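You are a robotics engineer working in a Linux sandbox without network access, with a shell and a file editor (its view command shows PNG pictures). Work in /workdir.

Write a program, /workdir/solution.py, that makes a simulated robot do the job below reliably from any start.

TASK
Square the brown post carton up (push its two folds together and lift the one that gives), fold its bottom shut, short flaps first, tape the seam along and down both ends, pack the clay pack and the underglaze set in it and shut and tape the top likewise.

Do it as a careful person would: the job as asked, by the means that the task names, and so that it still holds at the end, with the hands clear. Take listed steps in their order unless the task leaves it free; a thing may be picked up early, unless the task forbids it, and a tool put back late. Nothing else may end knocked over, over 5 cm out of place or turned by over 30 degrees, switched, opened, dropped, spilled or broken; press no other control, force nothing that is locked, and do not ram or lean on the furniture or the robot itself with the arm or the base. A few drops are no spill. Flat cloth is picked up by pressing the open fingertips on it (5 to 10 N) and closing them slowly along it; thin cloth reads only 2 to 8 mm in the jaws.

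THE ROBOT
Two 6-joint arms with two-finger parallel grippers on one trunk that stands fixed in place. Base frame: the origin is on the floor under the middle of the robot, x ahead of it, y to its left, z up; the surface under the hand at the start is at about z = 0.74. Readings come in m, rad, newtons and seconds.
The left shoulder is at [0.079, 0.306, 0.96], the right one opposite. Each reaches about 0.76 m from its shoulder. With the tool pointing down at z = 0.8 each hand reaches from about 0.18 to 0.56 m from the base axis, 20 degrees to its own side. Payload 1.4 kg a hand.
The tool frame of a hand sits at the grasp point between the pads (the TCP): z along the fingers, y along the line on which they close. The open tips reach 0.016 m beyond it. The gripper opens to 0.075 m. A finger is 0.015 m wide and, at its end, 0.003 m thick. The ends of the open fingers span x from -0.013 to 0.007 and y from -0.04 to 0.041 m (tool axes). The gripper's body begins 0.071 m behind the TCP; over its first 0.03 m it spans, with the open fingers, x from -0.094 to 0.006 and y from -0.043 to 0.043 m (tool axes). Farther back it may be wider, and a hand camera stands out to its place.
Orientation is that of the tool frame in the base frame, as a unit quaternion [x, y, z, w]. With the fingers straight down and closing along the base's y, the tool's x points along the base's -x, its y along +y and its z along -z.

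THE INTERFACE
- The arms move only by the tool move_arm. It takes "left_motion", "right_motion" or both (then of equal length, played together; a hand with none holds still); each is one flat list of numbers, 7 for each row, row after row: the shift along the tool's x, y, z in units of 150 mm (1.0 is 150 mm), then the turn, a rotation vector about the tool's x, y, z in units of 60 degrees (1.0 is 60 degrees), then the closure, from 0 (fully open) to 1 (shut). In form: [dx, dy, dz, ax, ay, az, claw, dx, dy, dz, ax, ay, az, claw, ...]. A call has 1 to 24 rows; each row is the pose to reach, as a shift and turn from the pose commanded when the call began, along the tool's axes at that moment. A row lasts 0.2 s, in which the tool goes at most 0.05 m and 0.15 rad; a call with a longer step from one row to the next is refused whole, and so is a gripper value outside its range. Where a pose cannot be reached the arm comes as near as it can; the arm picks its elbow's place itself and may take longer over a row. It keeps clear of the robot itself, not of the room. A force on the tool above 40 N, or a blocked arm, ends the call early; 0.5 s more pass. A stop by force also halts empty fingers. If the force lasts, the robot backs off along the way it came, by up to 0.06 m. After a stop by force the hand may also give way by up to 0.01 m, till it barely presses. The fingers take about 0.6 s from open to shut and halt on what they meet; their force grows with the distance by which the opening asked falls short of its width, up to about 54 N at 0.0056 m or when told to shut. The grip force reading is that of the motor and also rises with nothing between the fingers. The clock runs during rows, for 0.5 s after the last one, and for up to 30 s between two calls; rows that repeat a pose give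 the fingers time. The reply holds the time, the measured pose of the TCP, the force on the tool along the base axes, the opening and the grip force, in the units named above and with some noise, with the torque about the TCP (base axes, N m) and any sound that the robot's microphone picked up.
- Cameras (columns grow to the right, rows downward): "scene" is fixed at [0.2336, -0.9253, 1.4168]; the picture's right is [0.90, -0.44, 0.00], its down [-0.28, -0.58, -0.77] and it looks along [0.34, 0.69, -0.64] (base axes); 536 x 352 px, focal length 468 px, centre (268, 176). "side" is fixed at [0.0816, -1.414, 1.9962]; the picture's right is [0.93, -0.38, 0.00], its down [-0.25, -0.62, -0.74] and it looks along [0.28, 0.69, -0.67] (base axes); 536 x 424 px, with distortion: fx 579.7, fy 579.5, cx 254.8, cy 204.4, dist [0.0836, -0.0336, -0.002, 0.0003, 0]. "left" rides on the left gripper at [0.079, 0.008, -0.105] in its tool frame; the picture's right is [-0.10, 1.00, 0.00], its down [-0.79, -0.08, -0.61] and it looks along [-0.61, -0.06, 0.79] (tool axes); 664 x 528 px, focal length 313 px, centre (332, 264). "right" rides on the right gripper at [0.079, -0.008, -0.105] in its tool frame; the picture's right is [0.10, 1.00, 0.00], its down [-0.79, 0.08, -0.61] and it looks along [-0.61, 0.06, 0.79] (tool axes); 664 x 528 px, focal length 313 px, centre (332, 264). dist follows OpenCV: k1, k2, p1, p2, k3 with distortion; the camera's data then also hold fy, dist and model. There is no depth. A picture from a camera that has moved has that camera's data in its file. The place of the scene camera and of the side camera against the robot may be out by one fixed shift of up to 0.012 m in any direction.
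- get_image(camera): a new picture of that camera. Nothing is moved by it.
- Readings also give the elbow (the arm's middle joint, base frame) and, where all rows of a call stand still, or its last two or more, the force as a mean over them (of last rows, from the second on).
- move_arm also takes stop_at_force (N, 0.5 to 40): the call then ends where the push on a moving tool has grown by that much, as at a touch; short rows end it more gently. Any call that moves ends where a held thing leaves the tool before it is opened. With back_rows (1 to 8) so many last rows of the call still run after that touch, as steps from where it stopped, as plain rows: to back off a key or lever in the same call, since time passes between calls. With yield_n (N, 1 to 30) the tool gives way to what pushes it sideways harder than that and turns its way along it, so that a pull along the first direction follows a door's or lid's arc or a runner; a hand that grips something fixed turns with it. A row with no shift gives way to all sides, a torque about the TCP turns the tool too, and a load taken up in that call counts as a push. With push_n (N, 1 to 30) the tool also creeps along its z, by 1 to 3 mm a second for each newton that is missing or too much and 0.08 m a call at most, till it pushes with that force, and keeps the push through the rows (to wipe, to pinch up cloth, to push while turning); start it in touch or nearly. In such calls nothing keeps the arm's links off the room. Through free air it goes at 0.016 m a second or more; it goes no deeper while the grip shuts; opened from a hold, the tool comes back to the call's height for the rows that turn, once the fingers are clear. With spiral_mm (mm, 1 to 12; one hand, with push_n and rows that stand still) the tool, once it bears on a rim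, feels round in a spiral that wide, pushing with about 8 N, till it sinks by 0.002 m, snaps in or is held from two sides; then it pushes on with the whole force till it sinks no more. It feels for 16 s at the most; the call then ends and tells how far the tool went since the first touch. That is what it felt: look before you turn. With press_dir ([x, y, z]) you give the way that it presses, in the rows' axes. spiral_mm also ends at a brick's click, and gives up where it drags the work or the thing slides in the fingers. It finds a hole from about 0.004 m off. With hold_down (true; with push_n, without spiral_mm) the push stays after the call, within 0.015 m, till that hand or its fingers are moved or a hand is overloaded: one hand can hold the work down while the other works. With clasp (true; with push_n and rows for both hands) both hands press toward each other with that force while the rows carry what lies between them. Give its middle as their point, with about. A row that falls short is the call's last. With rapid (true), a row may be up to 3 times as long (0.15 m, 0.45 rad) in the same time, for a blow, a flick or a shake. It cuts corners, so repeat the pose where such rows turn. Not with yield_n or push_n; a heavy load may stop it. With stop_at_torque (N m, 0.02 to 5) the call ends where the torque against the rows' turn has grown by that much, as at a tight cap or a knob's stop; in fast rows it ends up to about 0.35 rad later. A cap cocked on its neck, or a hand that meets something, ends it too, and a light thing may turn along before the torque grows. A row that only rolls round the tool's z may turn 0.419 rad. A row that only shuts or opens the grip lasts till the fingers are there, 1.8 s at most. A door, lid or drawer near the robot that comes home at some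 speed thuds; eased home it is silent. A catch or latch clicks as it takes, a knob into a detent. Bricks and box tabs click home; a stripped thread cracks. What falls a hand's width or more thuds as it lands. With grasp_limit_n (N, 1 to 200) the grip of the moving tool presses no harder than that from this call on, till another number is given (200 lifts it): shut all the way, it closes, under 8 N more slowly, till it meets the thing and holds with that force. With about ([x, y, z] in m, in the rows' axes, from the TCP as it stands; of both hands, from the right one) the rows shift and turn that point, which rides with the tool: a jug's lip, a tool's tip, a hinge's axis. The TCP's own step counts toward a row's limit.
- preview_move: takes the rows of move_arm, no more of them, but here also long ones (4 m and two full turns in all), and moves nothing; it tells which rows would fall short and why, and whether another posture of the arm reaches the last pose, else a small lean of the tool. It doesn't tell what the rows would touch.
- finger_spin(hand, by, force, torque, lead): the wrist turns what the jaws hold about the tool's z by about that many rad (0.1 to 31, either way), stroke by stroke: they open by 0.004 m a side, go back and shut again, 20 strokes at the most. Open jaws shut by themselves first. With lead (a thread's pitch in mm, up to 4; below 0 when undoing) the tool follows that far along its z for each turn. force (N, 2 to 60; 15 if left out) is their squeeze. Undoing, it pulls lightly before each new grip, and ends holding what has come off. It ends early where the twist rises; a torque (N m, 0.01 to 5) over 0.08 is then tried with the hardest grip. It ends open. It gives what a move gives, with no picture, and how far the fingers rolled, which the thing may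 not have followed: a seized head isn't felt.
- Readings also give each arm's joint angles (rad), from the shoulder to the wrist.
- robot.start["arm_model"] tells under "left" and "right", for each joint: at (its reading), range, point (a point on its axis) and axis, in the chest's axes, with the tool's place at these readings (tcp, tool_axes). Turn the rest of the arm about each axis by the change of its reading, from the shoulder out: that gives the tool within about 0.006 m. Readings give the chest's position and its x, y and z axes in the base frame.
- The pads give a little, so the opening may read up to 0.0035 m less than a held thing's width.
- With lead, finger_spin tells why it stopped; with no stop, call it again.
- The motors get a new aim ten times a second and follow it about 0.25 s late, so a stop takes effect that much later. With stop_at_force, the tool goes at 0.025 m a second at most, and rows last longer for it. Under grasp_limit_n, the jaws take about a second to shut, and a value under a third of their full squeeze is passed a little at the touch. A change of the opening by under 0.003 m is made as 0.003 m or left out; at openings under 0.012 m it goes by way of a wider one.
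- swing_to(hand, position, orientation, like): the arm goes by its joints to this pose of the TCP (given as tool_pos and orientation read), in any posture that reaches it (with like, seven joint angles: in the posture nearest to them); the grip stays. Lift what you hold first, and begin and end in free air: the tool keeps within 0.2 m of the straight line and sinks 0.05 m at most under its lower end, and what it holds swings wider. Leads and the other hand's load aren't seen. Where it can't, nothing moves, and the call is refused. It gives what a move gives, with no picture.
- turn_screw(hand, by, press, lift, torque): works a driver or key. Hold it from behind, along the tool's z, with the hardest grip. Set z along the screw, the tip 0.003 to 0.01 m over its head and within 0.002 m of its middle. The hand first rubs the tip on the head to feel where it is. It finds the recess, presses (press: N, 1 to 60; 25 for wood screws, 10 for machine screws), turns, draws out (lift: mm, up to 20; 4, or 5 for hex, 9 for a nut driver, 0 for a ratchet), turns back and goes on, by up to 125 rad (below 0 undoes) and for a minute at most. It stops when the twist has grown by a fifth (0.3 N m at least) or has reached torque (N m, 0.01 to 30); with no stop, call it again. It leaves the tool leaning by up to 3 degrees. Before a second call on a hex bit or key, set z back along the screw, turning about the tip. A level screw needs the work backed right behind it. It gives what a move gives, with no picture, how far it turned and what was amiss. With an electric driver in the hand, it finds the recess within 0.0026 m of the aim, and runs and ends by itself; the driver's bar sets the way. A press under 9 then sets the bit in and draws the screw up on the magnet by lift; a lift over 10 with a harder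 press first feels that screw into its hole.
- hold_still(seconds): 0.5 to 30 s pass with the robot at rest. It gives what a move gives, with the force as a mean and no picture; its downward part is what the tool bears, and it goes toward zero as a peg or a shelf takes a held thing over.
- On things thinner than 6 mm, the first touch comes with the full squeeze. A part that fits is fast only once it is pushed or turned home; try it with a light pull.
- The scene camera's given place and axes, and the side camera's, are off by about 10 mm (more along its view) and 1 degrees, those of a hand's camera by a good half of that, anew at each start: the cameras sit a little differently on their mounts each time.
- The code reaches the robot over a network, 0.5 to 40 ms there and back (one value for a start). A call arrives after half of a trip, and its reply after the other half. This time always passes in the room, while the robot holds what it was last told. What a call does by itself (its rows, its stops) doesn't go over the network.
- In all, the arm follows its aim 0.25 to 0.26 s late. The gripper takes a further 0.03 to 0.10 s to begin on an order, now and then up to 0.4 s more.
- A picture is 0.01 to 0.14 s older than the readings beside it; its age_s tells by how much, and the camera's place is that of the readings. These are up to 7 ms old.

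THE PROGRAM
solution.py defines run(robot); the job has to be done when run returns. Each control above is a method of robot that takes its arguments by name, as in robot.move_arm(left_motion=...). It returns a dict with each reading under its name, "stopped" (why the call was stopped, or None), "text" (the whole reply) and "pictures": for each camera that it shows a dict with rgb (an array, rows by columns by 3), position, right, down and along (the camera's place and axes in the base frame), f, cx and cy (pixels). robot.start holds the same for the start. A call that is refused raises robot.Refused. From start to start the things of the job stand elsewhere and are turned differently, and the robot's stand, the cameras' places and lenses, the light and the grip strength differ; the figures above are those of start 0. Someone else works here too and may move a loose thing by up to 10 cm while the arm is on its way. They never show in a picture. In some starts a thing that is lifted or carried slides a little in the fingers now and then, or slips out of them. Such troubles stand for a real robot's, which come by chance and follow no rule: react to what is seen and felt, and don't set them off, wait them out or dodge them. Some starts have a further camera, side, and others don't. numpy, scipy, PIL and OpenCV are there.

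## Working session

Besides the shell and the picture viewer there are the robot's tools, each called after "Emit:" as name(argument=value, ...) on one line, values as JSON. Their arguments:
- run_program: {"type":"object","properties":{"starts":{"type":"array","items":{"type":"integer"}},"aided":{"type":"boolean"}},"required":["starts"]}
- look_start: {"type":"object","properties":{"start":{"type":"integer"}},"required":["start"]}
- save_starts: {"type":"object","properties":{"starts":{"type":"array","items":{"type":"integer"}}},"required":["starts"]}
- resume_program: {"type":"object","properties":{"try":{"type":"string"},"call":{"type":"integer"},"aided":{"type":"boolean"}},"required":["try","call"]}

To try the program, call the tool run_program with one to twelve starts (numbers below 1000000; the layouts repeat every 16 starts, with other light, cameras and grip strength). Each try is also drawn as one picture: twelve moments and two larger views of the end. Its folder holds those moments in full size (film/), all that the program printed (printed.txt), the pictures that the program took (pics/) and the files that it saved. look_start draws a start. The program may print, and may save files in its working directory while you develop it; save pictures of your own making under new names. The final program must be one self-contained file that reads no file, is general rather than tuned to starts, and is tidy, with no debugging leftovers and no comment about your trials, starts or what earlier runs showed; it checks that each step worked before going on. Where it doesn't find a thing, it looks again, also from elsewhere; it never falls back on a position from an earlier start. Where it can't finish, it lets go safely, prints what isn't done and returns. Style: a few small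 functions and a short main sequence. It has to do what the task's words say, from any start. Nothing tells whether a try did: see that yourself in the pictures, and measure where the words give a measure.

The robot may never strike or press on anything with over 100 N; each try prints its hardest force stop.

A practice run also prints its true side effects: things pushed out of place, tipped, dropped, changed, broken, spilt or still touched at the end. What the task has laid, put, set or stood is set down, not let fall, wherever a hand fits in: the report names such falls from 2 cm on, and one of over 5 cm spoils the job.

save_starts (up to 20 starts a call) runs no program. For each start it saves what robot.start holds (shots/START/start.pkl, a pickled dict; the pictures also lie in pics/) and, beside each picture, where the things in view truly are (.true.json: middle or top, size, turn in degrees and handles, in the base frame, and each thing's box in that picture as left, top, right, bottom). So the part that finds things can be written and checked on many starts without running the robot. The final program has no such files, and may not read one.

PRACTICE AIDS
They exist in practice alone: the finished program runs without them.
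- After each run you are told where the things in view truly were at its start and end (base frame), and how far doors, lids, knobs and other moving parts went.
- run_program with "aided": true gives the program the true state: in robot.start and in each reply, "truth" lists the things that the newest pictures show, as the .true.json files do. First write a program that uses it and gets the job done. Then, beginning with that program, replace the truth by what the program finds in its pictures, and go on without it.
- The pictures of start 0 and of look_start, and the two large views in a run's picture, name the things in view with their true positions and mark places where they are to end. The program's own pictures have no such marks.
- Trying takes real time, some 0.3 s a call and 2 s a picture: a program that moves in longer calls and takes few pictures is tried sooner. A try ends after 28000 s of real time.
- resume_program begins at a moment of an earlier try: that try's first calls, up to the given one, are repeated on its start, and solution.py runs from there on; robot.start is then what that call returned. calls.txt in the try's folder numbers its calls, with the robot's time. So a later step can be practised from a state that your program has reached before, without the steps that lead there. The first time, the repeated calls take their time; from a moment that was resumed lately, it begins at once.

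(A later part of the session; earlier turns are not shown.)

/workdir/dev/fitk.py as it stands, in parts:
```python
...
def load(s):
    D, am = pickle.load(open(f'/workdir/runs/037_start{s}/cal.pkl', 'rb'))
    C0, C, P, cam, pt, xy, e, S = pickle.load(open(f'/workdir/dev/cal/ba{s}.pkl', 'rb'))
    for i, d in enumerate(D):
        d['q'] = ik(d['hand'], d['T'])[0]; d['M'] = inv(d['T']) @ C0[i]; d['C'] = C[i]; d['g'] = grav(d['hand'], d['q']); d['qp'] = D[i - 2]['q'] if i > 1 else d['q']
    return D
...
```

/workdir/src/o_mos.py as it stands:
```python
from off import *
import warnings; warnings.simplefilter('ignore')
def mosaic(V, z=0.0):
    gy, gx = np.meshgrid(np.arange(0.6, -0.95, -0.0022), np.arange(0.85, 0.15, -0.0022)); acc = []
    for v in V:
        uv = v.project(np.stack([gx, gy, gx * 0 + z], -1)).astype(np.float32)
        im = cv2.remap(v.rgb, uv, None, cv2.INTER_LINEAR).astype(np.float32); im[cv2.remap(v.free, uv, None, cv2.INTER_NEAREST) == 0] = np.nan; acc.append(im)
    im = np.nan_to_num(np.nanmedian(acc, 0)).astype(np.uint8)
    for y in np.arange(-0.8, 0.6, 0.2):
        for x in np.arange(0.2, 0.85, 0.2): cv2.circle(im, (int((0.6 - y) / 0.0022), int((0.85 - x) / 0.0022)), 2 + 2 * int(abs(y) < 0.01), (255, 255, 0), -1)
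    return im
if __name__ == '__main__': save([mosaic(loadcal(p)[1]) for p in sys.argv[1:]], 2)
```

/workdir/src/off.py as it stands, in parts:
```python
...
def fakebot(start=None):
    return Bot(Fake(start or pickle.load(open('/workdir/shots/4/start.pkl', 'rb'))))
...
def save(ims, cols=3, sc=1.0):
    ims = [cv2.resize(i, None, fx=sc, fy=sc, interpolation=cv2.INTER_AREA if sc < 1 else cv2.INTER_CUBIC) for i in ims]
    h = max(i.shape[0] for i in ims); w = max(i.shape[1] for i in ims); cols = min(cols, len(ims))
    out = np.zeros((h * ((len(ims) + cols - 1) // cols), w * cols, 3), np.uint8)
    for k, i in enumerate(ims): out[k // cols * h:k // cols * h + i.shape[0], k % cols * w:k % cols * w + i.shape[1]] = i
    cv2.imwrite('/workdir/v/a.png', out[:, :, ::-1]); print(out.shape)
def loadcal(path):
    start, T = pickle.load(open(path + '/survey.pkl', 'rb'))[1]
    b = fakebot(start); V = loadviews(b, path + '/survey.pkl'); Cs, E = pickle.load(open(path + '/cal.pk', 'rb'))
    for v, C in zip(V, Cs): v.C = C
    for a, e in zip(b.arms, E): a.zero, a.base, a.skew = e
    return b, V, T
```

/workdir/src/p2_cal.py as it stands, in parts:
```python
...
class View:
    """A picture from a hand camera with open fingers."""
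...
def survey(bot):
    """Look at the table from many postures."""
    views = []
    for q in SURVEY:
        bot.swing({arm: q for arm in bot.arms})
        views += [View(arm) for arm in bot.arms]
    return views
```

```bash
cd /workdir/dev; cat base.py | head -220; for f in e3 f2 f3; do echo "#### $f"; cat $f.py; done
```

```text
import numpy as np, cv2
from scipy.spatial.transform import Rotation as Rot
from scipy.optimize import least_squares
np.set_printoptions(precision=4, suppress=True, linewidth=200)
X, Y, Z = np.eye(3)
rad = np.radians
def unit(v):
    v = np.asarray(v, float); return v / np.linalg.norm(v)
def rot(v): return cv2.Rodrigues(np.asarray(v, float))[0]
def rotvec(R): return Rot.from_matrix(R).as_rotvec()
def pose(p, R):
    T = np.eye(4); T[:3, :3] = R; T[:3, 3] = p; return T
def aim(z, x):
    z = unit(z); x = np.asarray(x, float); x = unit(x - z * (x @ z))
    return np.column_stack([x, np.cross(z, x), z])
def blend(A, B, s):
    return pose(A[:3, 3] + s * (B[:3, 3] - A[:3, 3]), A[:3, :3] @ rot(s * rotvec(A[:3, :3].T @ B[:3, :3])))
def moved(T, d): return pose(T[:3, 3] + d, T[:3, :3])
LO = np.array([-2.583, -1.536, 0.035, -1.536, 0.035, -2.059]); HI = np.array([3.019, 2.059, 3.054, 1.536, 3.107, 2.059])
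def ik(hand, T):
    """joint angles, and least margin to a joint's end (negative: out of reach)"""
    sg = 1 if hand == 'right' else -1
    x, z = T[:3, 0], T[:3, 2]
    w = T[:3, 3] - 0.1663 * z - 0.044 * x - [0.06, -0.3 * sg, 0.96]
    a = np.arctan2(w[1], w[0]); r = np.array([np.cos(a), np.sin(a), 0]); n = np.cross(Z, r)
    side = np.arcsin(np.clip(z @ n, -1, 1)); pitch = np.arctan2(-z[2], z @ r)
    d = np.cos(pitch) * r - np.sin(pitch) * Z
    w4 = w - 0.074 * d - 0.02 * r
    D = np.linalg.norm(w4); l1, l2 = 0.264, 0.2523
    c = (D * D - l1 * l1 - l2 * l2) / (2 * l1 * l2)
    e = np.arccos(np.clip(c, -1, 1))
    q2 = np.arctan2(w4 @ r, w4[2]) - np.arctan2(l2 * np.sin(e), l1 + l2 * np.cos(e))
    q3 = e + 0.2402
    q4 = pitch - (q2 + q3 - np.pi / 2)
    x0 = np.cross(n, d)
    roll = np.arctan2(np.cross(x0, x) @ z, x0 @ x)
    q = np.array([sg * a, q2, q3, q4, np.pi / 2 - sg * side, sg * roll])
    return q, min((q - LO).min(), (HI - q).min(), (l1 + l2 - D) * 10)

class Arm:
    def __init__(s, robot, hand):
        s.robot, s.hand, s.load = robot, hand, None
        s.read(robot.start); s.cmd = s.T.copy(); s.claw = 0.0 if s.width > 0.07 else 1.0
    def read(s, r):
        h = s.hand
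        s.T = pose(r[h + '_tool_pos'], Rot.from_quat(r[h + '_orientation']).as_matrix())
        s.F = np.array(r[h + '_contact_force']); s.width = r[h + '_width']; s.q = np.array(r[h + '_joint angles'])[[0, 1, 3, 4, 5, 6]]
        s.M = np.array(r[h + '_ft_torque']); s.grip = r[h + '_gripper_force']
    def row(s, T, claw):
        R = s.cmd[:3, :3]
        return [*(R.T @ (T[:3, 3] - s.cmd[:3, 3]) / 0.15), *(rotvec(R.T @ T[:3, :3]) / (np.pi / 3)), claw]

def line(A, B, step=0.04, turn=0.14):
    n = max(1, int(np.ceil(max(np.linalg.norm(B[:3, 3] - A[:3, 3]) / step, np.linalg.norm(rotvec(A[:3, :3].T @ B[:3, :3])) / turn))))
    return [blend(A, B, (i + 1) / n) for i in range(n)]
def path(A, Ts, **k):
    out = []
    for B in Ts:
        out += line(A, B, **k); A = B
    return out

class Bot:
    def __init__(s, robot):
        s.robot = robot; s.L = Arm(robot, 'left'); s.R = Arm(robot, 'right'); s.last = robot.start
    def take(s, r):
        s.L.read(r); s.R.read(r); s.last = r; return r
    def play(s, L=None, R=None, **kw):
        plans = [(a, list(p)) for a, p in ((s.L, L), (s.R, R)) if p]
        n = max(len(p) for a, p in plans)
        for a, p in plans: p += [p[-1]] * (n - len(p))
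        for i in range(0, n, 24):
            args = {a.hand + '_motion': [float(v) for T in p[i:i + 24] for v in a.row(T, a.claw)] for a, p in plans}
            r = s.take(s.robot.move_arm(**args, **kw))
            for a, p in plans: a.cmd = p[i:i + 24][-1].copy()
            if r['stopped']:
                print('STOPPED', r['text'].split('\n')[-1])
                for a, p in plans: a.cmd = a.T.copy()
                break
        return r
    def go(s, a, *Ts, step=0.04, turn=0.14, **kw):
        return s.play(**{'L' if a is s.L else 'R': path(a.cmd, Ts, step=step, turn=turn)}, **kw)
    def look(s, cam):
        r = s.robot.get_image(camera=cam)
        return r['pictures'][cam]
def err(a):
    return 'dp', (a.T[:3, 3] - a.cmd[:3, 3]) * 1000, 'dr', np.degrees(rotvec(a.T[:3, :3] @ a.cmd[:3, :3].T)), 'F', a.F

def fk(hand, q):
    """tool pose and the Jacobian at the TCP"""
    sg = 1 if hand == 'right' else -1
    a, side, roll = sg * q[0], sg * (np.pi / 2 - q[4]), sg * q[5]
    r = np.array([np.cos(a), np.sin(a), 0]); n = np.cross(Z, r)
    up = lambda t: np.sin(t) * r + np.cos(t) * Z
    p1 = np.array([0.06, -0.3 * sg, 0.96]); p2 = p1 + 0.02 * r; p3 = p2 + 0.264 * up(q[1])
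    p4 = p3 + 0.2523 * up(q[1] + q[2] - 0.2402); d = up(q[1] + q[2] + q[3]); w = p4 + 0.074 * d
    z = np.cos(side) * d + np.sin(side) * n; x0 = np.cross(n, d)
    x = np.cos(roll) * x0 + np.sin(roll) * np.cross(z, x0)
    p = w + 0.1663 * z + 0.044 * x
    A = np.array([sg * Z, n, n, n, sg * x0, sg * z]); P = np.array([p1, p2, p3, p4, w, w])
    return pose(p, np.column_stack([x, np.cross(z, x), z])), np.vstack([np.cross(A, p - P).T, A.T])
QLO = LO + [0.06, 0.06, 0.45, 0.06, 0.06, 0.06]; QHI = HI - 0.06
def reach(hand, T):
    """T, or the same place with the tool leaning as little as the joints allow"""
    q = ik(hand, T)[0]
    if (q > QLO).all() and (q < QHI).all(): return T
    def miss(q):
        P = fk(hand, q)[0]
        return np.r_[P[:3, 3] - T[:3, 3], 0.02 * rotvec(P[:3, :3] @ T[:3, :3].T)]
    return fk(hand, least_squares(miss, np.clip(q, QLO + 1e-3, QHI - 1e-3), bounds=(QLO, QHI)).x)[0]
def arc(a, T, A=None):
    """poses on the way to T by the joints"""
    q0, q1 = ik(a.hand, a.T if A is None else A)[0], ik(a.hand, reach(a.hand, T))[0]
    n = int(np.abs(q1 - q0).max() / 0.08) + 1
    return [fk(a.hand, q0 + (q1 - q0) * (i + 1) / n)[0] for i in range(n)]
KP = np.array([80, 80, 80, 10, 10, 10.])
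def loaded(a, T, F, at=0.016):
    q = ik(a.hand, T)[0]; J = fk(a.hand, q)[1]
    W = np.r_[F, np.cross(at * T[:3, 2], F)]
    return fk(a.hand, q + J.T @ W / KP)[0]

FRIC = np.array([0.0035, 0.0105, 0.0075, 0.0045, 0.0055, 0.0045])
def steps(A, B, step, turn):
    return max(1, int(np.ceil(max(np.linalg.norm(B[:3, 3] - A[:3, 3]) / step, np.linalg.norm(rotvec(A[:3, :3].T @ B[:3, :3])) / turn))))
def split(ways, step, turn):
    """ways of equal length, each with its start first, cut into equal numbers of short steps"""
    out = [[] for _ in ways]
    for i in range(1, len(ways[0])):
        n = max(steps(w[i - 1], w[i], step, turn) for w in ways)
        for o, w in zip(out, ways): o += [blend(w[i - 1], w[i], (k + 1) / n) for k in range(n)]
    return out
def lead(a, way, F=None, at=0.016):
    """commands that take the soft arm along the way against friction and its load, pushing with F"""
    out, prev, drag = [], ik(a.hand, a.T)[0], np.zeros(6)
    for T in way:
        T = reach(a.hand, T); q = ik(a.hand, T)[0]; J = fk(a.hand, q)[1]
        drag = np.clip(drag + 4 * (q - prev), -FRIC, FRIC); prev = q
        off = drag.copy()
        if F is not None:
            f = F(T) if callable(F) else F
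            off += J.T @ np.r_[f, np.cross(T[:3, :3] @ (at * Z if np.isscalar(at) else at), f)] / KP
        if a.load is not None:
            m, c = a.load; off += J.T @ np.r_[m * 9.81 * Z, np.cross(T[:3, :3] @ c, m * 9.81 * Z)] / KP
        out.append(fk(a.hand, np.clip(q + off, QLO - 0.04, QHI + 0.04))[0])
    return out
def plan(a, Ts, F=None, step=0.04, turn=0.12, at=0.016):
    return path(a.cmd, lead(a, split([[a.T, *Ts]], step, turn)[0], F, at), step=0.049, turn=0.148)
def glide(b, a, *Ts, **k):
    return b.play(**{'L' if a is b.L else 'R': plan(a, Ts, **k)})
def both(b, Ls, Rs, FL=None, FR=None, step=0.04, turn=0.12):
    wl, wr = split([[b.L.T, *Ls], [b.R.T, *Rs]], step, turn)
    return b.play(*split([[b.L.cmd, *lead(b.L, wl, FL)], [b.R.cmd, *lead(b.R, wr, FR)]], 0.049, 0.148))
def settle(b, a, T, n=3, tol=0.001, **k):
    T = reach(a.hand, T)
    glide(b, a, T, **k)
    for _ in range(n):
        if np.linalg.norm(T[:3, 3] - a.T[:3, 3]) < tol: break
        q, qd, qc = (ik(a.hand, P)[0] for P in (a.T, T, a.cmd))
        e = qd - q; base = ik(a.hand, plan(a, [T])[-1])[0]
        on = np.where(e * (qc - q) > 0, np.where(np.abs(qc + e - qd) > np.abs(base - qd), qc + 0.8 * e, base), base)
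        b.go(a, fk(a.hand, np.clip(on, QLO - 0.04, QHI + 0.04))[0])
def touch(b, a, d, most=0.05, step=0.004, lag=0.005):
    """feed along d until the tool lags behind; returns the travel of the tool"""
    T0 = a.T.copy()
    for s in np.arange(step, most, step):
        glide(b, a, moved(T0, s * d))
        went = (a.T[:3, 3] - T0[:3, 3]) @ d
        if s - went > lag: return went
    return None
def spring(a, d, at=0.016):
    """the force at the fingertips that holds the soft arm back by d"""
    T, J = fk(a.hand, a.q); r = T[:3, :3] @ (at * Z if np.isscalar(at) else at)
    P = J[:3] + np.cross(J[3:].T, r).T
    return np.linalg.solve(P @ (P.T / KP[:, None]), d)
def capped(F, most): return F * min(1, most / max(np.linalg.norm(F), 1e-9))
def follow(b, Ls, Rs, FL=np.zeros(3), FR=np.zeros(3), most=14, gain=0.7, each=None):
    for l, r in zip(Ls, Rs):
        both(b, [l], [r], FL, FR, step=0.015)
        FL = capped(FL + gain * spring(b.L, (l - b.L.T)[:3] @ [0, 0, 0.016, 1]), most)
        FR = capped(FR + gain * spring(b.R, (r - b.R.T)[:3] @ [0, 0, 0.016, 1]), most)
        if each: each(FL, FR)
    return FL, FR
#### e3
def run(robot):
    b = begin(robot); R, L = b.R, b.L
    t = tr(robot.start)['brown post carton']
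    c = np.array(t['centre'][:2] + [0.74]); yaw = rad(t['yaw']); u = np.array([np.cos(yaw), np.sin(yaw), 0]); v = np.cross(Z, u)
    L.claw = R.claw = 1.0
    zl = unit(0.66 * v + 0.1 * u - 0.75 * Z); zr = unit(0.3 * v - 0.55 * u - 0.75 * Z)
    pl = c + 0.02 * u - 0.138 * v; pr = c + 0.275 * u - 0.03 * v
    Tl = lambda p: tip(p, zl, -u); Tr = lambda p: tip(p, zr, -v)
    b.play(L=plan(L, [Tl(pl + 0.15 * Z), Tl(pl + 0.025 * Z)]), R=plan(R, [Tr(pr + 0.15 * Z), Tr(pr + 0.025 * Z)])); st(b, 'above'); print(L.q)
    touch(b, L, -Z); zl0 = L.T[2, 3]
    touch(b, R, -Z); st(b, 'touch'); zr0 = R.T[2, 3]
    T = Tl(pl); T[2, 3] = zl0 + 0.0045
    for s in np.arange(0, 0.021, 0.005):
        G = moved(T, s * v); settle(b, L, G, 3)
    b.look('left'); show(truth(b, ['scene']))
    glide(b, L, moved(G, -0.003 * Z), F=-9 * Z); st(b, 'pin'); b.look('left'); print('height', L.T[2, 3] - zl0)
    T = Tr(pr); T[2, 3] = zr0 + 0.001; settle(b, R, T, 2)
    glide(b, R, moved(T, -0.03 * u), step=0.005); st(b, 'in')
    ck(b, 'a')
    def arc(th):
        t = rad(th)
        return Tr(c + 0.11 * u - 0.03 * v + 0.15 * (np.cos(t) * u + np.sin(t) * Z) + 0.003 * Z + (-0.014 * u - 0.012 * Z) * np.cos(t) - 0.025 * Z * np.sin(t))
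    for ths in ((10, 15), (20, 30), (40, 50, 60), (70, 80, 90)):
        glide(b, R, *[arc(t) for t in ths], step=0.008); st(b, ths[-1]); show(truth(b, ['scene']))
    b.look('left')
    b.S.update(c=c, u=u, v=v, zl0=zl0, zr0=zr0)
    ck(b, 'b')
    glide(b, R, *[arc(t) for t in (80, 70, 60, 50, 40)], step=0.01); show(truth(b, ['scene']), 'released')
    b.take(b.robot.hold_still(seconds=10)); show(truth(b, ['scene']), '10 s')
    glide(b, R, *[arc(t) for t in range(50, 121, 10)], step=0.01); st(b); show(truth(b, ['scene']), 'over')
    glide(b, R, *[arc(t) for t in range(110, 49, -10)], step=0.01); show(truth(b, ['scene']), 'released')
    b.take(b.robot.hold_still(seconds=10)); show(truth(b, ['scene', 'side']), '10 s')
    ck(b, 'c')
#### f2
def pinch(p, u, phi, gam=rad(25)):
    v = np.cross(Z, u); d = np.cos(phi) * v - np.sin(phi) * Z
    return pose(p, aim(np.cos(gam) * d - np.sin(gam) * u, u))
def run(robot):
    b = begin(robot); R, L = b.R, b.L
    u = unit([0.017, -1, 0]); v = np.cross(Z, u); p = np.array([0.412, -0.02, 0.897])
    R.claw = 0.0
    G = pinch(p, u, rad(8))
    glide(b, L, moved(L.T, 0.1 * Z - 0.03 * X), moved(L.T, 0.13 * Z + 0.35 * Y))
    glide(b, R, moved(R.T, 0.06 * Z - 0.1 * X), pinch(p - 0.07 * v - 0.2 * Y + 0.02 * Z, u, rad(30)), moved(G, -0.06 * v))
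    settle(b, R, G)
    R.claw = 1.0; b.play(R=[R.cmd] * 5)
    R.load = (0.11, np.array([0, 0, 0.1]))
    p1 = np.array([0.49, -0.085, 1.0])
    glide(b, R, *[pinch(p + (p1 - p) * np.array([s * s, s, np.sin(s * np.pi / 2)]), u, rad(8 + 76 * s)) for s in np.linspace(0.1, 1, 10)], step=0.015, turn=0.07)
    glide(b, R, pinch(p1 + [0.01, 0, -0.02], u, rad(84)), step=0.005); show(truth(b, ['scene']))
    R.load = None; H = R.T.copy(); glide(b, R, moved(H, -0.004 * Z), F=-3 * Z)
    t = truth(b, ['scene', 'side']); show(t); c, u = box(t); print(c, u)
    b.S.update(c=c, u=u); ck(b, 'up')
    L.claw = 1.0; v = np.cross(Z, u)
    def P(sg, th):
        th = rad(th); i = -sg * u; p = np.r_[c[:2], 0.914 + 0.008] + sg * 0.11 * u + 0.055 * (np.sin(th) * i + np.cos(th) * Z) + 0.008 * (np.sin(th) * Z - np.cos(th) * i)
        el = rad(40) + th * 0.15
        return tip(p, np.cos(el) * i - np.sin(el) * Z + 0.25 * v, -Z)
    def sweep(a, z): glide(b, L, *[P(-1, t) for t in np.linspace(a, z, 12)], step=0.015)
    glide(b, L, moved(P(-1, -30), 0.06 * Y + 0.03 * Z), P(-1, -30)); st(b)
    th = -30
    for top, wait in ((45, 0), (95, 0), (135, 0), (160, 0), (160, 20)):
        sweep(th, top); st(b, top)
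        if wait: b.take(b.robot.hold_still(seconds=wait))
        show(truth(b, ['scene'])); th = max(-10, top - 110)
        sweep(top, th); show(truth(b, ['scene']), 'released')
    b.take(b.robot.hold_still(seconds=20)); show(truth(b, ['scene', 'side']), '20 s')
    ck(b, 'short')
#### f3
def run(robot):
    b = begin(robot); R, L = b.R, b.L
    c, u = b.S['c'], b.S['u']; v = np.cross(Z, u)
    L.claw = 1.0
    W = lambda d: tip(np.r_[c[:2], 0.88] - (0.113 - d) * u - 0.02 * v, u - 0.7 * Z + 0.3 * v, -Z)
    glide(b, L, moved(W(-0.05), 0.08 * Z), W(-0.03), W(0.11), step=0.015); show(truth(b, ['scene']), 'pushed')
    for k in range(3): b.take(b.robot.hold_still(seconds=30))
    glide(b, L, W(-0.03), moved(W(-0.05), 0.08 * Z), step=0.015); show(truth(b, ['scene']), 'free')
    H = R.T.copy(); glide(b, R, moved(H, 0.025 * Z), step=0.01); show(truth(b, ['scene']), 'lifted')
    b.take(b.robot.hold_still(seconds=10)); show(truth(b, ['scene']), 'lifted 10 s')
    glide(b, R, H, step=0.005)
    R.claw = 0.5; b.play(R=[R.cmd] * 5); glide(b, R, moved(R.T, -0.06 * R.T[:3, 2]), moved(R.T, 0.07 * Z - 0.2 * Y - 0.1 * X))
    t = truth(b, ['scene', 'side']); show(t); c, u = box(t); print(c, u); v = np.cross(Z, u)
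    b.S.update(c=c, u=u); ck(b, 'up')
    L.claw = R.claw = 0.0
    def P(sg, th):
        th = rad(th); i = -sg * u; p = np.r_[c[:2], 0.914 + 0.008] + sg * 0.11 * u + 0.06 * (np.sin(th) * i + np.cos(th) * Z) + 0.008 * (np.sin(th) * Z - np.cos(th) * i)
        el = rad(35) + th * 0.15
        return tip(p, np.cos(el) * i - np.sin(el) * Z, -Z)
    def sweep(a, z): both(b, [P(-1, t) for t in np.linspace(a, z, 12)], [P(1, t) for t in np.linspace(a, z, 12)], step=0.015)
    both(b, [moved(P(-1, -30), 0.06 * Y + 0.03 * Z), P(-1, -30)], [moved(P(1, -30), -0.06 * Y + 0.03 * Z), P(1, -30)])
    sweep(-30, 20); st(b); show(truth(b, ['scene']))
    sweep(20, 50); st(b); show(truth(b, ['scene']))
    L.claw = R.claw = 1.0; th = 50
    ck(b, 'half')
    for top, wait in ((95, 0), (135, 0), (160, 0), (160, 30)):
        sweep(th, top); st(b, top)
        if wait: b.take(b.robot.hold_still(seconds=wait))
        show(truth(b, ['scene'])); th = max(-10, top - 110)
        sweep(top, th); show(truth(b, ['scene']), 'released')
    b.take(b.robot.hold_still(seconds=20)); show(truth(b, ['scene', 'side']), '20 s')
    ck(b, 'short')
```

```bash
cd /workdir/dev; for f in h2 h3 h7 t1 gun; do echo "#### $f"; cat $f.py; done; ls ../runs/033_start4 ../runs/033_start4/film
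```

```text
#### h2
def run(robot):
    b = begin(robot); R, L = b.R, b.L
    c, u = b.S['c'], b.S['u']; v = np.cross(Z, u)
    def P(sg, d, h, el=68):
        i = -sg * u; el = rad(el)
        return tip(np.r_[c[:2], 0.914 + h] + sg * (0.11 - d) * u, np.cos(el) * i - np.sin(el) * Z, -Z)
    def pair(*A, **k): both(b, [P(-1, *a) for a in A], [P(1, *a) for a in A], step=0.015, **k)
    pair((0.03, 0.05), (0.04, 0.0), (0.04, -0.04)); st(b); show(truth(b, ['scene']))
    pair((0.035, -0.065)); st(b); show(truth(b, ['scene']))
    b.take(b.robot.hold_still(seconds=20))
    pair((0.04, -0.04), (0.04, 0.05)); t = truth(b, ['scene', 'side']); show(t, 'released'); c, u = box(t); v = np.cross(Z, u); print(c, u)
    b.S.update(c=c, u=u); ck(b, 'short')
    def Q(sg, th, r=0.05):
        th = rad(th); i = -sg * v; p = np.r_[c[:2], 0.9175 + 0.008] + sg * 0.076 * v + sg * 0.015 * u + r * (np.sin(th) * i + np.cos(th) * Z) + 0.012 * (np.sin(th) * Z - np.cos(th) * i)
        return tip(p, -sg * u * 0.7 + 0.15 * v - 0.75 * Z, -Z)
    def sweep(a, z): both(b, [Q(-1, t) for t in np.linspace(a, z, 12)], [Q(1, t) for t in np.linspace(a, z, 12)], step=0.015)
    both(b, [moved(L.T, 0.06 * Z), moved(Q(-1, -25), 0.07 * Z), Q(-1, -25)], [moved(R.T, 0.06 * Z), moved(Q(1, -25), 0.07 * Z), Q(1, -25)]); st(b); show(truth(b, ['scene']))
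    sweep(-25, 45); st(b); show(truth(b, ['scene']))
    sweep(45, 70); st(b); show(truth(b, ['scene']))
    sweep(70, 100); st(b); show(truth(b, ['scene']))
    A, B = L.T.copy(), R.T.copy()
    both(b, [moved(A, -0.003 * Z)], [moved(B, -0.003 * Z)], -7 * Z, -7 * Z); st(b); show(truth(b, ['scene']))
    ck(b, 'long')
#### h3
def run(robot):
    b = begin(robot); R, L = b.R, b.L
    c, u = b.S['c'], b.S['u']; v = np.cross(Z, u)
    def Q(sg, w, h):
        p = np.r_[c[:2], 0.9175 + 0.012 + h] + sg * w * v + sg * 0.005 * u
        return tip(p, -sg * u * 0.7 + 0.15 * v - 0.75 * Z, -Z)
    both(b, [moved(L.T, 0.06 * Z), Q(-1, 0.11, 0.13), Q(-1, 0.11, 0.06), Q(-1, 0.085, 0.06)], [moved(R.T, 0.06 * Z), Q(1, 0.11, 0.13), Q(1, 0.11, 0.06), Q(1, 0.085, 0.06)])
    A = [(0.078 - 0.06 * np.sin(t), 0.06 * np.cos(t)) for t in rad(np.arange(10, 91, 10))]
    def each(FL, FR): st(b); print('   ff', FL.round(1), FR.round(1)); show(truth(b, ['scene']))
    FL, FR = follow(b, [Q(-1, *a) for a in A], [Q(1, *a) for a in A], 2 * v, -2 * v, each=each)
    b.S.update(FL=FL, FR=FR)
    ck(b, 'long')
#### h7
def run(robot):
    b = begin(robot); R, L = b.R, b.L
    def see(tag, cams=('scene',)): print(tag, 'roller', roller(R), 'F', R.F, 'LF', L.F); t = truth(b, cams); show(t, tag); return t
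    both(b, [moved(L.T, 0.01 * Z), moved(L.T, 0.09 * Z - 0.02 * X)], [moved(R.T, 0.01 * Z), moved(R.T, 0.09 * Z + 0.02 * X)], step=0.015)
    L.claw = 0.0
    both(b, [moved(L.T, 0.08 * Y + 0.02 * Z)], [moved(R.T, -0.25 * Y + 0.02 * Z)])
    W = lambda y, z: tip([0.438, y, z], -Y - 0.9 * Z, -Z)
    glide(b, L, W(0.07, 0.98), W(0.06, 0.87), W(-0.10, 0.87), W(-0.06, 0.87), W(-0.06, 1.02), step=0.02)
    t = see('free', ('scene', 'side')); c, u = box(t); v = np.cross(Z, u); c[2] = 0; print(c, u)
    H = lambda h: tip(c - 0.07 * u + (0.93 + h) * Z, 0.7 * u - 0.7 * Z, -Z)
    settle(b, L, H(0.07))
    glide(b, L, H(0.03), F=-4 * Z, step=0.01)
    L.claw = 0.3
    glide(b, L, H(0.0), H(-0.008), F=-13 * Z, step=0.01); t = see('held', ('scene', 'side'))
    c, u = box(t); c[2] = 0; print(c, u); b.S.update(c=c, u=u)
    take_gun(b, [0.511, -0.511, 0.769], rad(27))
    s = -u
    G = lambda a, z, l: gun(c + a * s + z * Z, s, rad(l))
    glide(b, R, moved(R.T, 0.15 * Z)); glide(b, R, *arc(R, G(-0.22, 0.89, -10))); settle(b, R, G(-0.16, 0.855, -10))
    ck(b, 'ready')
    def go(*A, F): glide(b, R, *[G(*a) for a in A], F=F, at=AT, step=0.008, turn=0.05)
    go((-0.128, 0.855, -10), F=0 * s); go((-0.124, 0.855, -10), F=4 * s); see('wall')
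    go((-0.124, 0.90, -5), F=3 * s + 2 * Z); see('up')
    go((-0.124, 0.919, 0), F=1.5 * s + 2 * Z)
    go((-0.120, 0.928, 10), (-0.11, 0.931, 20), F=1.5 * s - 1 * Z); see('top')
    go((-0.02, 0.931, 25), F=1.0 * s - 5 * Z); see('mid'); b.look('left')
    ck(b, 'mid')
    glide(b, L, moved(L.T, 0.02 * Z), moved(L.T, 0.04 * Z + 0.1 * s), moved(L.T, 0.05 * Z + 0.3 * s + 0.05 * X), step=0.03); see('let go')
    go((0.05, 0.931, 40), F=1.0 * s - 5 * Z); see('on')
    go((0.10, 0.931, 60), F=1.0 * s - 4 * Z); see('end')
    ck(b, 'end')
    go((0.115, 0.929, 65), (0.123, 0.922, 70), (0.126, 0.91, 70), F=-1.5 * Z); see('round')
    go((0.124, 0.88, 70), F=-1.5 * Z); see('down')
    go((0.124, 0.85, 70), F=-1.5 * Z); see('down'); b.look('left')
    ck(b, 'down')
#### t1
def clasp(c, u, phi, gap=0.113, beta=rad(35)):
    v = np.cross(Z, u); d = np.cos(phi) * v - np.sin(phi) * Z
    return [tip(c - sg * gap * u, sg * np.cos(beta) * u + np.sin(beta) * d, -d) for sg in (1, -1)]
def run(robot):
    b = begin(robot); R, L = b.R, b.L
    c = np.array([0.521, -0.006, 0.828]); u = unit([0.017, -1, 0])
    L.claw = R.claw = 0.0
    Tl, Tr = clasp(c, u, rad(20), 0.15)
    b.play(L=plan(L, [moved(L.T, 0.1 * Z - 0.03 * X), moved(L.T, 0.13 * Z + 0.2 * Y), moved(Tl, 0.1 * Z - 0.05 * X), Tl]), R=plan(R, [moved(Tr, 0.05 * Z), Tr])); st(b)
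    b.look('left'); b.look('right')
    Tl, Tr = clasp(c, u, rad(20), 0.115)
    both(b, [Tl], [Tr], step=0.01); st(b)
    f = 8
    Tl, Tr = clasp(c, u, rad(20))
    both(b, [Tl], [Tr], f * u, -f * u); st(b, 'clasp'); show(truth(b, ['scene']))
    c1 = np.array([0.45, -0.03, 0.91])
    P = [clasp(c + (c1 - c) * s, u, rad(20)) for s in np.linspace(0, 1, 8)]
    both(b, [p[0] for p in P], [p[1] for p in P], f * u, -f * u); st(b, 'lift'); show(truth(b, ['scene']))
    for p0 in (20, 42.5, 65, 87.5):
        P = [clasp(c1, u, rad(ph)) for ph in np.linspace(p0, p0 + 22.5, 6)]
        both(b, [p[0] for p in P], [p[1] for p in P], f * u, -f * u); st(b, 'turn'); show(truth(b, ['scene']))
    P = [clasp(c1 + s * np.array([-0.02, 0, -0.04]), u, rad(110)) for s in np.linspace(0, 1, 8)]
    both(b, [p[0] for p in P], [p[1] for p in P], f * u, -f * u); st(b, 'down'); show(truth(b, ['scene']))
    c2 = c1 + [-0.02, 0, -0.04]
    Tl, Tr = clasp(c2, u, rad(110), 0.15)
    both(b, [Tl], [Tr], step=0.01); st(b, 'free'); t = truth(b, ['scene', 'side']); show(t)
    for k in t.values(): print(k['name'], k.get('centre'))
    ck(b, 'up')
#### gun
ROLLER = np.array([0.1415, -0.0505, 0])
inv = np.linalg.inv
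def grip(alpha=rad(20), gx=-0.07):
    z = np.array([np.sin(alpha), 0, -np.cos(alpha)])
    return pose([gx, -0.017, -0.005], np.column_stack([np.cross(-Y, z), -Y, z]))
GRIP = grip()
def gun(p, s, lean):
    gx = -np.cos(lean) * Z - np.sin(lean) * s; gz = np.cross(Z, s); R = np.column_stack([gx, np.cross(gz, gx), gz])
    return pose(p - R @ ROLLER, R) @ GRIP
AT = (inv(GRIP) @ [*ROLLER, 1])[:3]
LOAD = (0.42, (inv(GRIP) @ [0.01, 0, 0, 1])[:3])
def roller(a): return (a.T @ [*AT, 1])[:3]
def take_gun(b, c, yaw):
    R = b.R; R.claw = 0.0
    for d in range(0, 40, 2):
        H = pose(c, rot(Z * yaw)) @ GRIP; G = pose(H[:3, 3], rot(Z * rad(d)) @ H[:3, :3])
        if ik('right', G)[1] > 0.1: break
    print('misaligned', d)
    glide(b, R, *arc(R, moved(G, 0.1 * Z))); settle(b, R, moved(G, 0.04 * Z)); b.look('right'); settle(b, R, G); b.look('right')
    R.claw = 1.0; b.play(R=[R.cmd] * 5); print('width', R.width, R.grip); st(b)
    R.load = LOAD
    glide(b, R, moved(G, 0.08 * Z), step=0.02); st(b, 'lifted'); print(R.M)
../runs/033_start4:
calls.txt
ck_down.pkl
ck_end.pkl
ck_mid.pkl
ck_ready.pkl
film
film.png
log.pkl
pics
printed.txt
solution.py

../runs/033_start4/film:
00_422s.png
01_422s.png
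02_440s.png
03_465s.png
04_472s.png
05_478s.png
06_481s.png
07_488s.png
08_492s.png
09_494s.png
10_500s.png
11_500s.png
```

View /workdir/runs/033_start4/film.png

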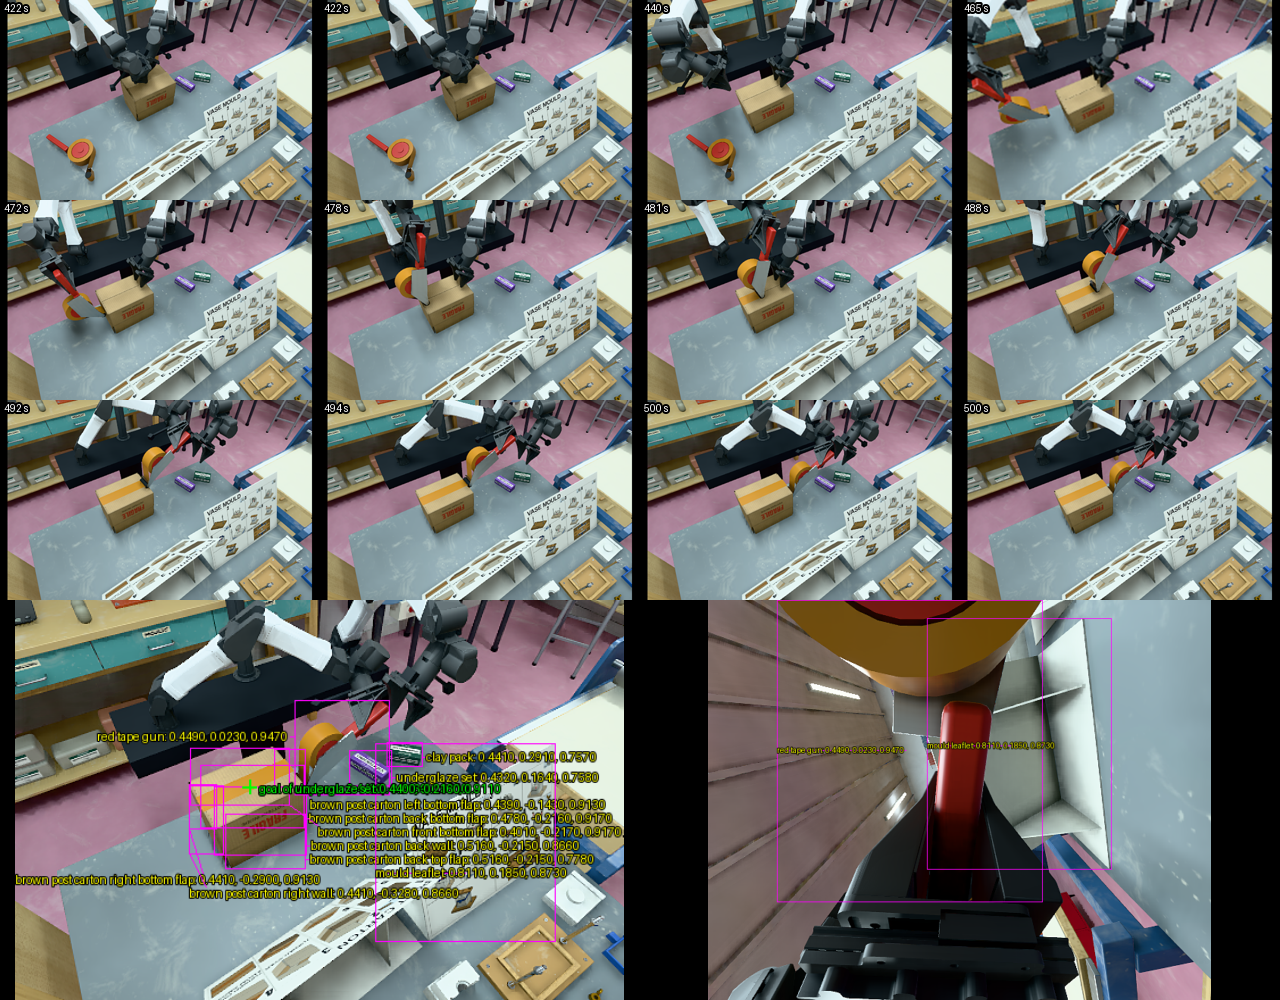

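```bash
cd /workdir/src; python3 o_mos.py ../runs/039_start0 ../runs/039_start8 ../runs/039_start13; python3 - <<'E'
import pickle
start,T=pickle.load(open('/workdir/runs/039_start8/survey.pkl','rb'))[1]
for k,v in T.items(): print(k,{a:b for a,b in v.items() if a not in('name','box')})
E
cat ../runs/033_start4/printed.txt | tail -40
```

```text
(638, 1410, 3)
brown post carton {'centre': [0.483, -0.183, 0.742], 'size': [0.22, 0.101, 0.004], 'yaw': -101.0, 'tilt': 0, 'foot_top_z': [0.74, 0.743]}
clay pack {'centre': [0.524, 0.088, 0.757], 'size': [0.1, 0.052, 0.034], 'yaw': -119.0, 'tilt': 0, 'foot_top_z': [0.74, 0.774]}
inside {'top': [0.439, -0.174, 0.818], 'size': [0.208, 0.138], 'yaw': -101.0}
underglaze set {'centre': [0.494, -0.014, 0.758], 'size': [0.12, 0.045, 0.036], 'yaw': 177.0, 'tilt': 0, 'foot_top_z': [0.74, 0.776]}
front bottom flap {'centre': [0.396, -0.166, 0.742], 'handles': [[0.373, -0.125, 0.742]], 'moves': 'turns', 'axis': [0.19, 0.98, 0.0], 'pivot': [0.433, -0.173, 0.742], 'now': 0.0, 'shut_open': [90.0, 0.0]}
left bottom flap {'centre': [0.406, -0.132, 0.748], 'handles': [[0.372, -0.15, 0.749]], 'moves': 'turns', 'axis': [-0.19, -0.98, 0.03], 'pivot': [0.444, -0.14, 0.748], 'now': 0.0, 'shut_open': [90.0, 0.0]}
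back bottom flap {'centre': [0.367, -0.313, 0.751], 'handles': [[0.33, -0.342, 0.751]], 'moves': 'turns', 'axis': [-0.19, -0.98, 0.0], 'pivot': [0.404, -0.32, 0.751], 'now': 0.0, 'shut_open': [90.0, 0.0]}
right bottom flap {'centre': [0.364, -0.348, 0.744], 'handles': [[0.339, -0.319, 0.744]], 'moves': 'turns', 'axis': [0.19, 0.98, -0.03], 'pivot': [0.401, -0.356, 0.744], 'now': -0.0, 'shut_open': [90.0, 0.0]}
left wall {'centre': [0.489, -0.149, 0.748], 'moves': 'turns', 'axis': [-0.98, 0.19, 0.0], 'pivot': [0.475, -0.222, 0.749], 'now': 2.0, 'shut_open': [90.0, 0.0]}
back wall {'centre': [0.454, -0.33, 0.751], 'moves': 'turns', 'axis': [-0.98, 0.19, 0.0], 'pivot': [0.432, -0.438, 0.749], 'now': 178.0, 'shut_open': [90.0, 0.0]}
right wall {'centre': [0.447, -0.365, 0.744], 'moves': 'turns', 'axis': [-0.98, 0.19, 0.0], 'pivot': [0.461, -0.291, 0.743], 'now': 2.0, 'shut_open': [90.0, 0.0]}
left top flap {'centre': [0.573, -0.165, 0.748], 'handles': [[0.602, -0.171, 0.748]], 'moves': 'turns', 'axis': [0.19, 0.98, -0.03], 'pivot': [0.535, -0.158, 0.748], 'now': 0.0, 'shut_open': [90.0, 0.0]}
front top flap {'centre': [0.57, -0.2, 0.742], 'handles': [[0.599, -0.206, 0.742]], 'moves': 'turns', 'axis': [-0.19, -0.98, 0.0], 'pivot': [0.532, -0.193, 0.742], 'now': 0.0, 'shut_open': [90.0, 0.0]}
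back top flap {'centre': [0.541, -0.347, 0.751], 'handles': [[0.57, -0.353, 0.751]], 'moves': 'turns', 'axis': [0.19, 0.98, 0.0], 'pivot': [0.503, -0.34, 0.751], 'now': 0.0, 'shut_open': [90.0, 0.0]}
right top flap {'centre': [0.53, -0.381, 0.744], 'handles': [[0.559, -0.387, 0.744]], 'moves': 'turns', 'axis': [-0.19, -0.98, 0.03], 'pivot': [0.493, -0.374, 0.744], 'now': -0.0, 'shut_open': [90.0, 0.0]}
mould leaflet {'centre': [0.811, 0.085, 0.873], 'size': [0.42, 0.193, 0.265], 'yaw': 90.0, 'tilt': 0, 'foot_top_z': [0.74, 1.005]}
red tape gun {'centre': [0.481, -0.631, 0.769], 'size': [0.307, 0.125, 0.058], 'yaw': 10.0, 'tilt': 0, 'foot_top_z': [0.74, 0.798], 'handles': [[0.391, -0.664, 0.769]]}
carton leaflet {'centre': [0.823, -0.372, 0.873], 'size': [0.42, 0.193, 0.265], 'yaw': -87.0, 'tilt': 0, 'foot_top_z': [0.74, 1.005]}
free roller [ 0.4149 -0.4378  0.858 ] F [ 0.1  0.6 -0.6] LF [-5.1  2.  -3.2]
free bb=42 fb=44 lb=87 rb=90 bt=1 ft=0 rt=-0 lw=90 | ton [0.363, -0.213, 0.866] y-90 t90 | gun [0.511, -0.511, 0.769] y27 t0 
[ 0.44   -0.2115  0.    ] [ 0.009 -1.     0.   ]
held roller [ 0.4151 -0.4381  0.8582] F [ 0.4 -0.3 -0.9] LF [ 0.4  0.4 14.4]
held bb=90 fb=90 lb=90 rb=90 bt=2 ft=-0 rt=-0 lw=90 | ton [0.363, -0.212, 0.866] y-89 t90 | gun [0.511, -0.511, 0.769] y27 t0 
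[ 0.4395 -0.211   0.    ] [ 0.0134 -0.9999  0.    ]
misaligned 0
width 0.0218 57.3
 L [ 0.435 -0.12   0.931] [-1.7  2.1 12.9] R [ 0.456 -0.559  0.763] [0.  0.1 0. ]
lifted L [ 0.435 -0.12   0.931] [-1.9  1.8 14.2] R [ 0.458 -0.557  0.842] [-0.2  0.7 -6.7]
[-0.27  0.26 -0.03]
CK ready 191
wall roller [ 0.44   -0.331   0.8571] F [ 2.3 -6.2 -2.6] LF [-1.4  1.8 13.1]
wall bb=90 fb=90 lb=90 rb=90 bt=2 ft=-0 rt=-0 | ton [0.363, -0.213, 0.866] y-89 t90 | gun [0.441, -0.411, 0.985] y81 t92 
up roller [ 0.4519 -0.3314  0.912 ] F [ 0.2 -3.7 -5.3] LF [-0.7  2.2 14.1]
up bb=90 fb=90 lb=90 rb=90 bt=2 ft=-0 rt=-0 | ton [0.363, -0.213, 0.866] y-89 t90 | gun [0.447, -0.4, 1.045] y53 t94 
top roller [ 0.4475 -0.3013  0.9325] F [-1.  -2.3 -3.6] LF [-1.8  1.6 13.9]
top bb=90 fb=90 lb=90 rb=90 bt=2 ft=-1 rt=-0 | ton [0.363, -0.213, 0.866] y-89 t90 | gun [0.447, -0.31, 1.081] y-79 t92 
NOTE 200 heard: rip, rip
mid roller [ 0.4422 -0.2266  0.9299] F [-0.2 -2.  -1.4] LF [-1.1  1.4 12.4]
mid bb=90 fb=90 lb=90 rb=90 bt=2 ft=-1 rt=-0 | ton [0.363, -0.213, 0.866] y-89 t90 | gun [0.445, -0.218, 1.08] y-84 t91 
CK mid 202
let go roller [ 0.4422 -0.2258  0.93  ] F [-1.4 -1.6 -0.4] LF [-4.1 -0.3 -1.5]
let go bb=90 fb=90 lb=90 rb=90 bt=2 ft=-0 rt=-0 lw=90 | ton [0.363, -0.213, 0.866] y-89 t90 | gun [0.445, -0.217, 1.08] y-84 t91 
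NOTE 205 heard: rip, rip
on roller [ 0.4419 -0.1508  0.9284] F [-0.4 -4.  -0.8] LF [-2.9 -1.  -1.2]
on bb=90 fb=90 lb=90 rb=90 bt=2 ft=-0 rt=-0 lw=90 | ton [0.363, -0.213, 0.866] y-89 t90 | gun [0.446, -0.106, 1.07] y-85 t90 
NOTE 207 heard: rip, rip, rip
end roller [ 0.4404 -0.1016  0.9264] F [-0.7 -6.6 -2.3] LF [-3.2  0.  -1.6]
end bb=90 fb=90 lb=90 rb=90 bt=2 ft=-0 lw=90 | ton [0.363, -0.213, 0.866] y-89 t90 | gun [0.447, -0.011, 1.044] y-86 t90 
CK end 208
round roller [ 0.4372 -0.0858  0.9217] F [-3.2 -9.7  1.5] LF [ 0.2  7.  -4.7]
round bb=90 fb=90 lb=90 rb=90 bt=2 ft=-0 lw=90 | ton [0.363, -0.213, 0.866] y-89 t90 | gun [0.444, 0.013, 1.031] y-89 t95 
down roller [ 0.4431 -0.073   0.8931] F [-2.1 -8.3  4.3] LF [ 0.7  5.8 -6.6]
down bb=90 fb=90 lb=90 rb=90 bt=1 ft=-0 lw=90 | ton [0.363, -0.217, 0.866] y-89 t90 | gun [0.445, 0.017, 1.01] y-89 t98 
down roller [ 0.4396 -0.0828  0.8452] F [-1.5 -2.1 -1.4] LF [-2.8  1.2 -3.3]
down bb=90 fb=90 lb=90 rb=90 bt=1 ft=-0 lw=90 | ton [0.363, -0.217, 0.866] y-89 t90 | gun [0.449, 0.023, 0.947] y-87 t92 
CK down 215
```

View /workdir/v/a.png

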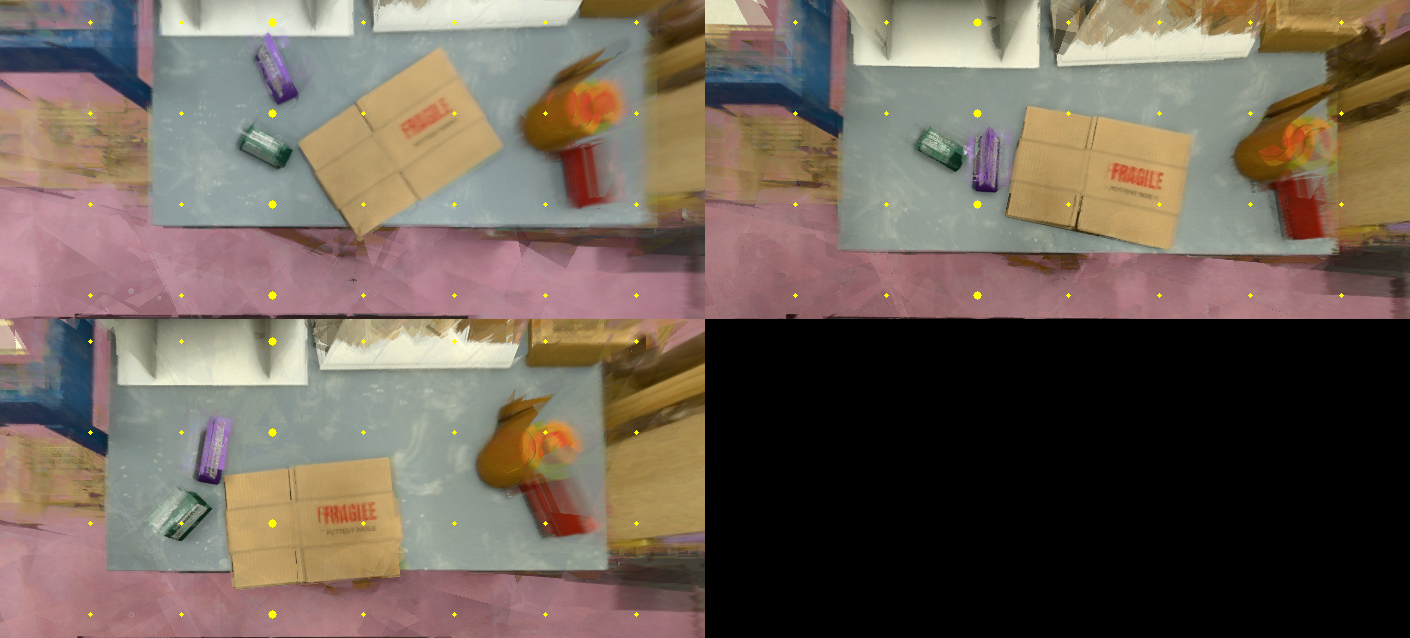

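```bash
cd /workdir/src; ls ../shots; cat > o_col.py <<'E'
from off import *
import json
rows=[]
for s in sorted(os.listdir('/workdir/shots'),key=int):
    st=pickle.load(open(f'/workdir/shots/{s}/start.pkl','rb')); b=fakebot(st); b.robot.reply=st
    for a in b.arms:
        v=View(a); t=v.tone[v.free>0]
        rows.append((s,a.name,v))
H=[]
for s,n,v in rows[:32]:
    t=v.tone; 
    # table colour: mode of the chroma among free pixels in the middle
    m=t[v.free>0][:,:2]; h,e0,e1=np.histogram2d(m[:,0],m[:,1],bins=(150,150),range=((-1.2,1.8),(-1.5,1.5)))
    H.append(np.clip(np.log(h+1)*35,0,255).astype(np.uint8))
im=[np.dstack([h]*3) for h in H]
for i in im: i[60,:,0]=255; i[:,75,0]=255
save(im,8)
E
python3 o_col.py; cat > o_v.py <<'E'
from off import *
b,V,T=loadcal('/workdir/runs/039_start8')
save([V[i].rgb for i in (22,23,7,15)],2)
E
cp ../v/a.png ../v/b.png; python3 o_v.py
```

```text
0
1
10
11
12
13
14
15
2
3
4
5
6
7
8
9
(600, 1200, 3)
(1056, 1328, 3)
```

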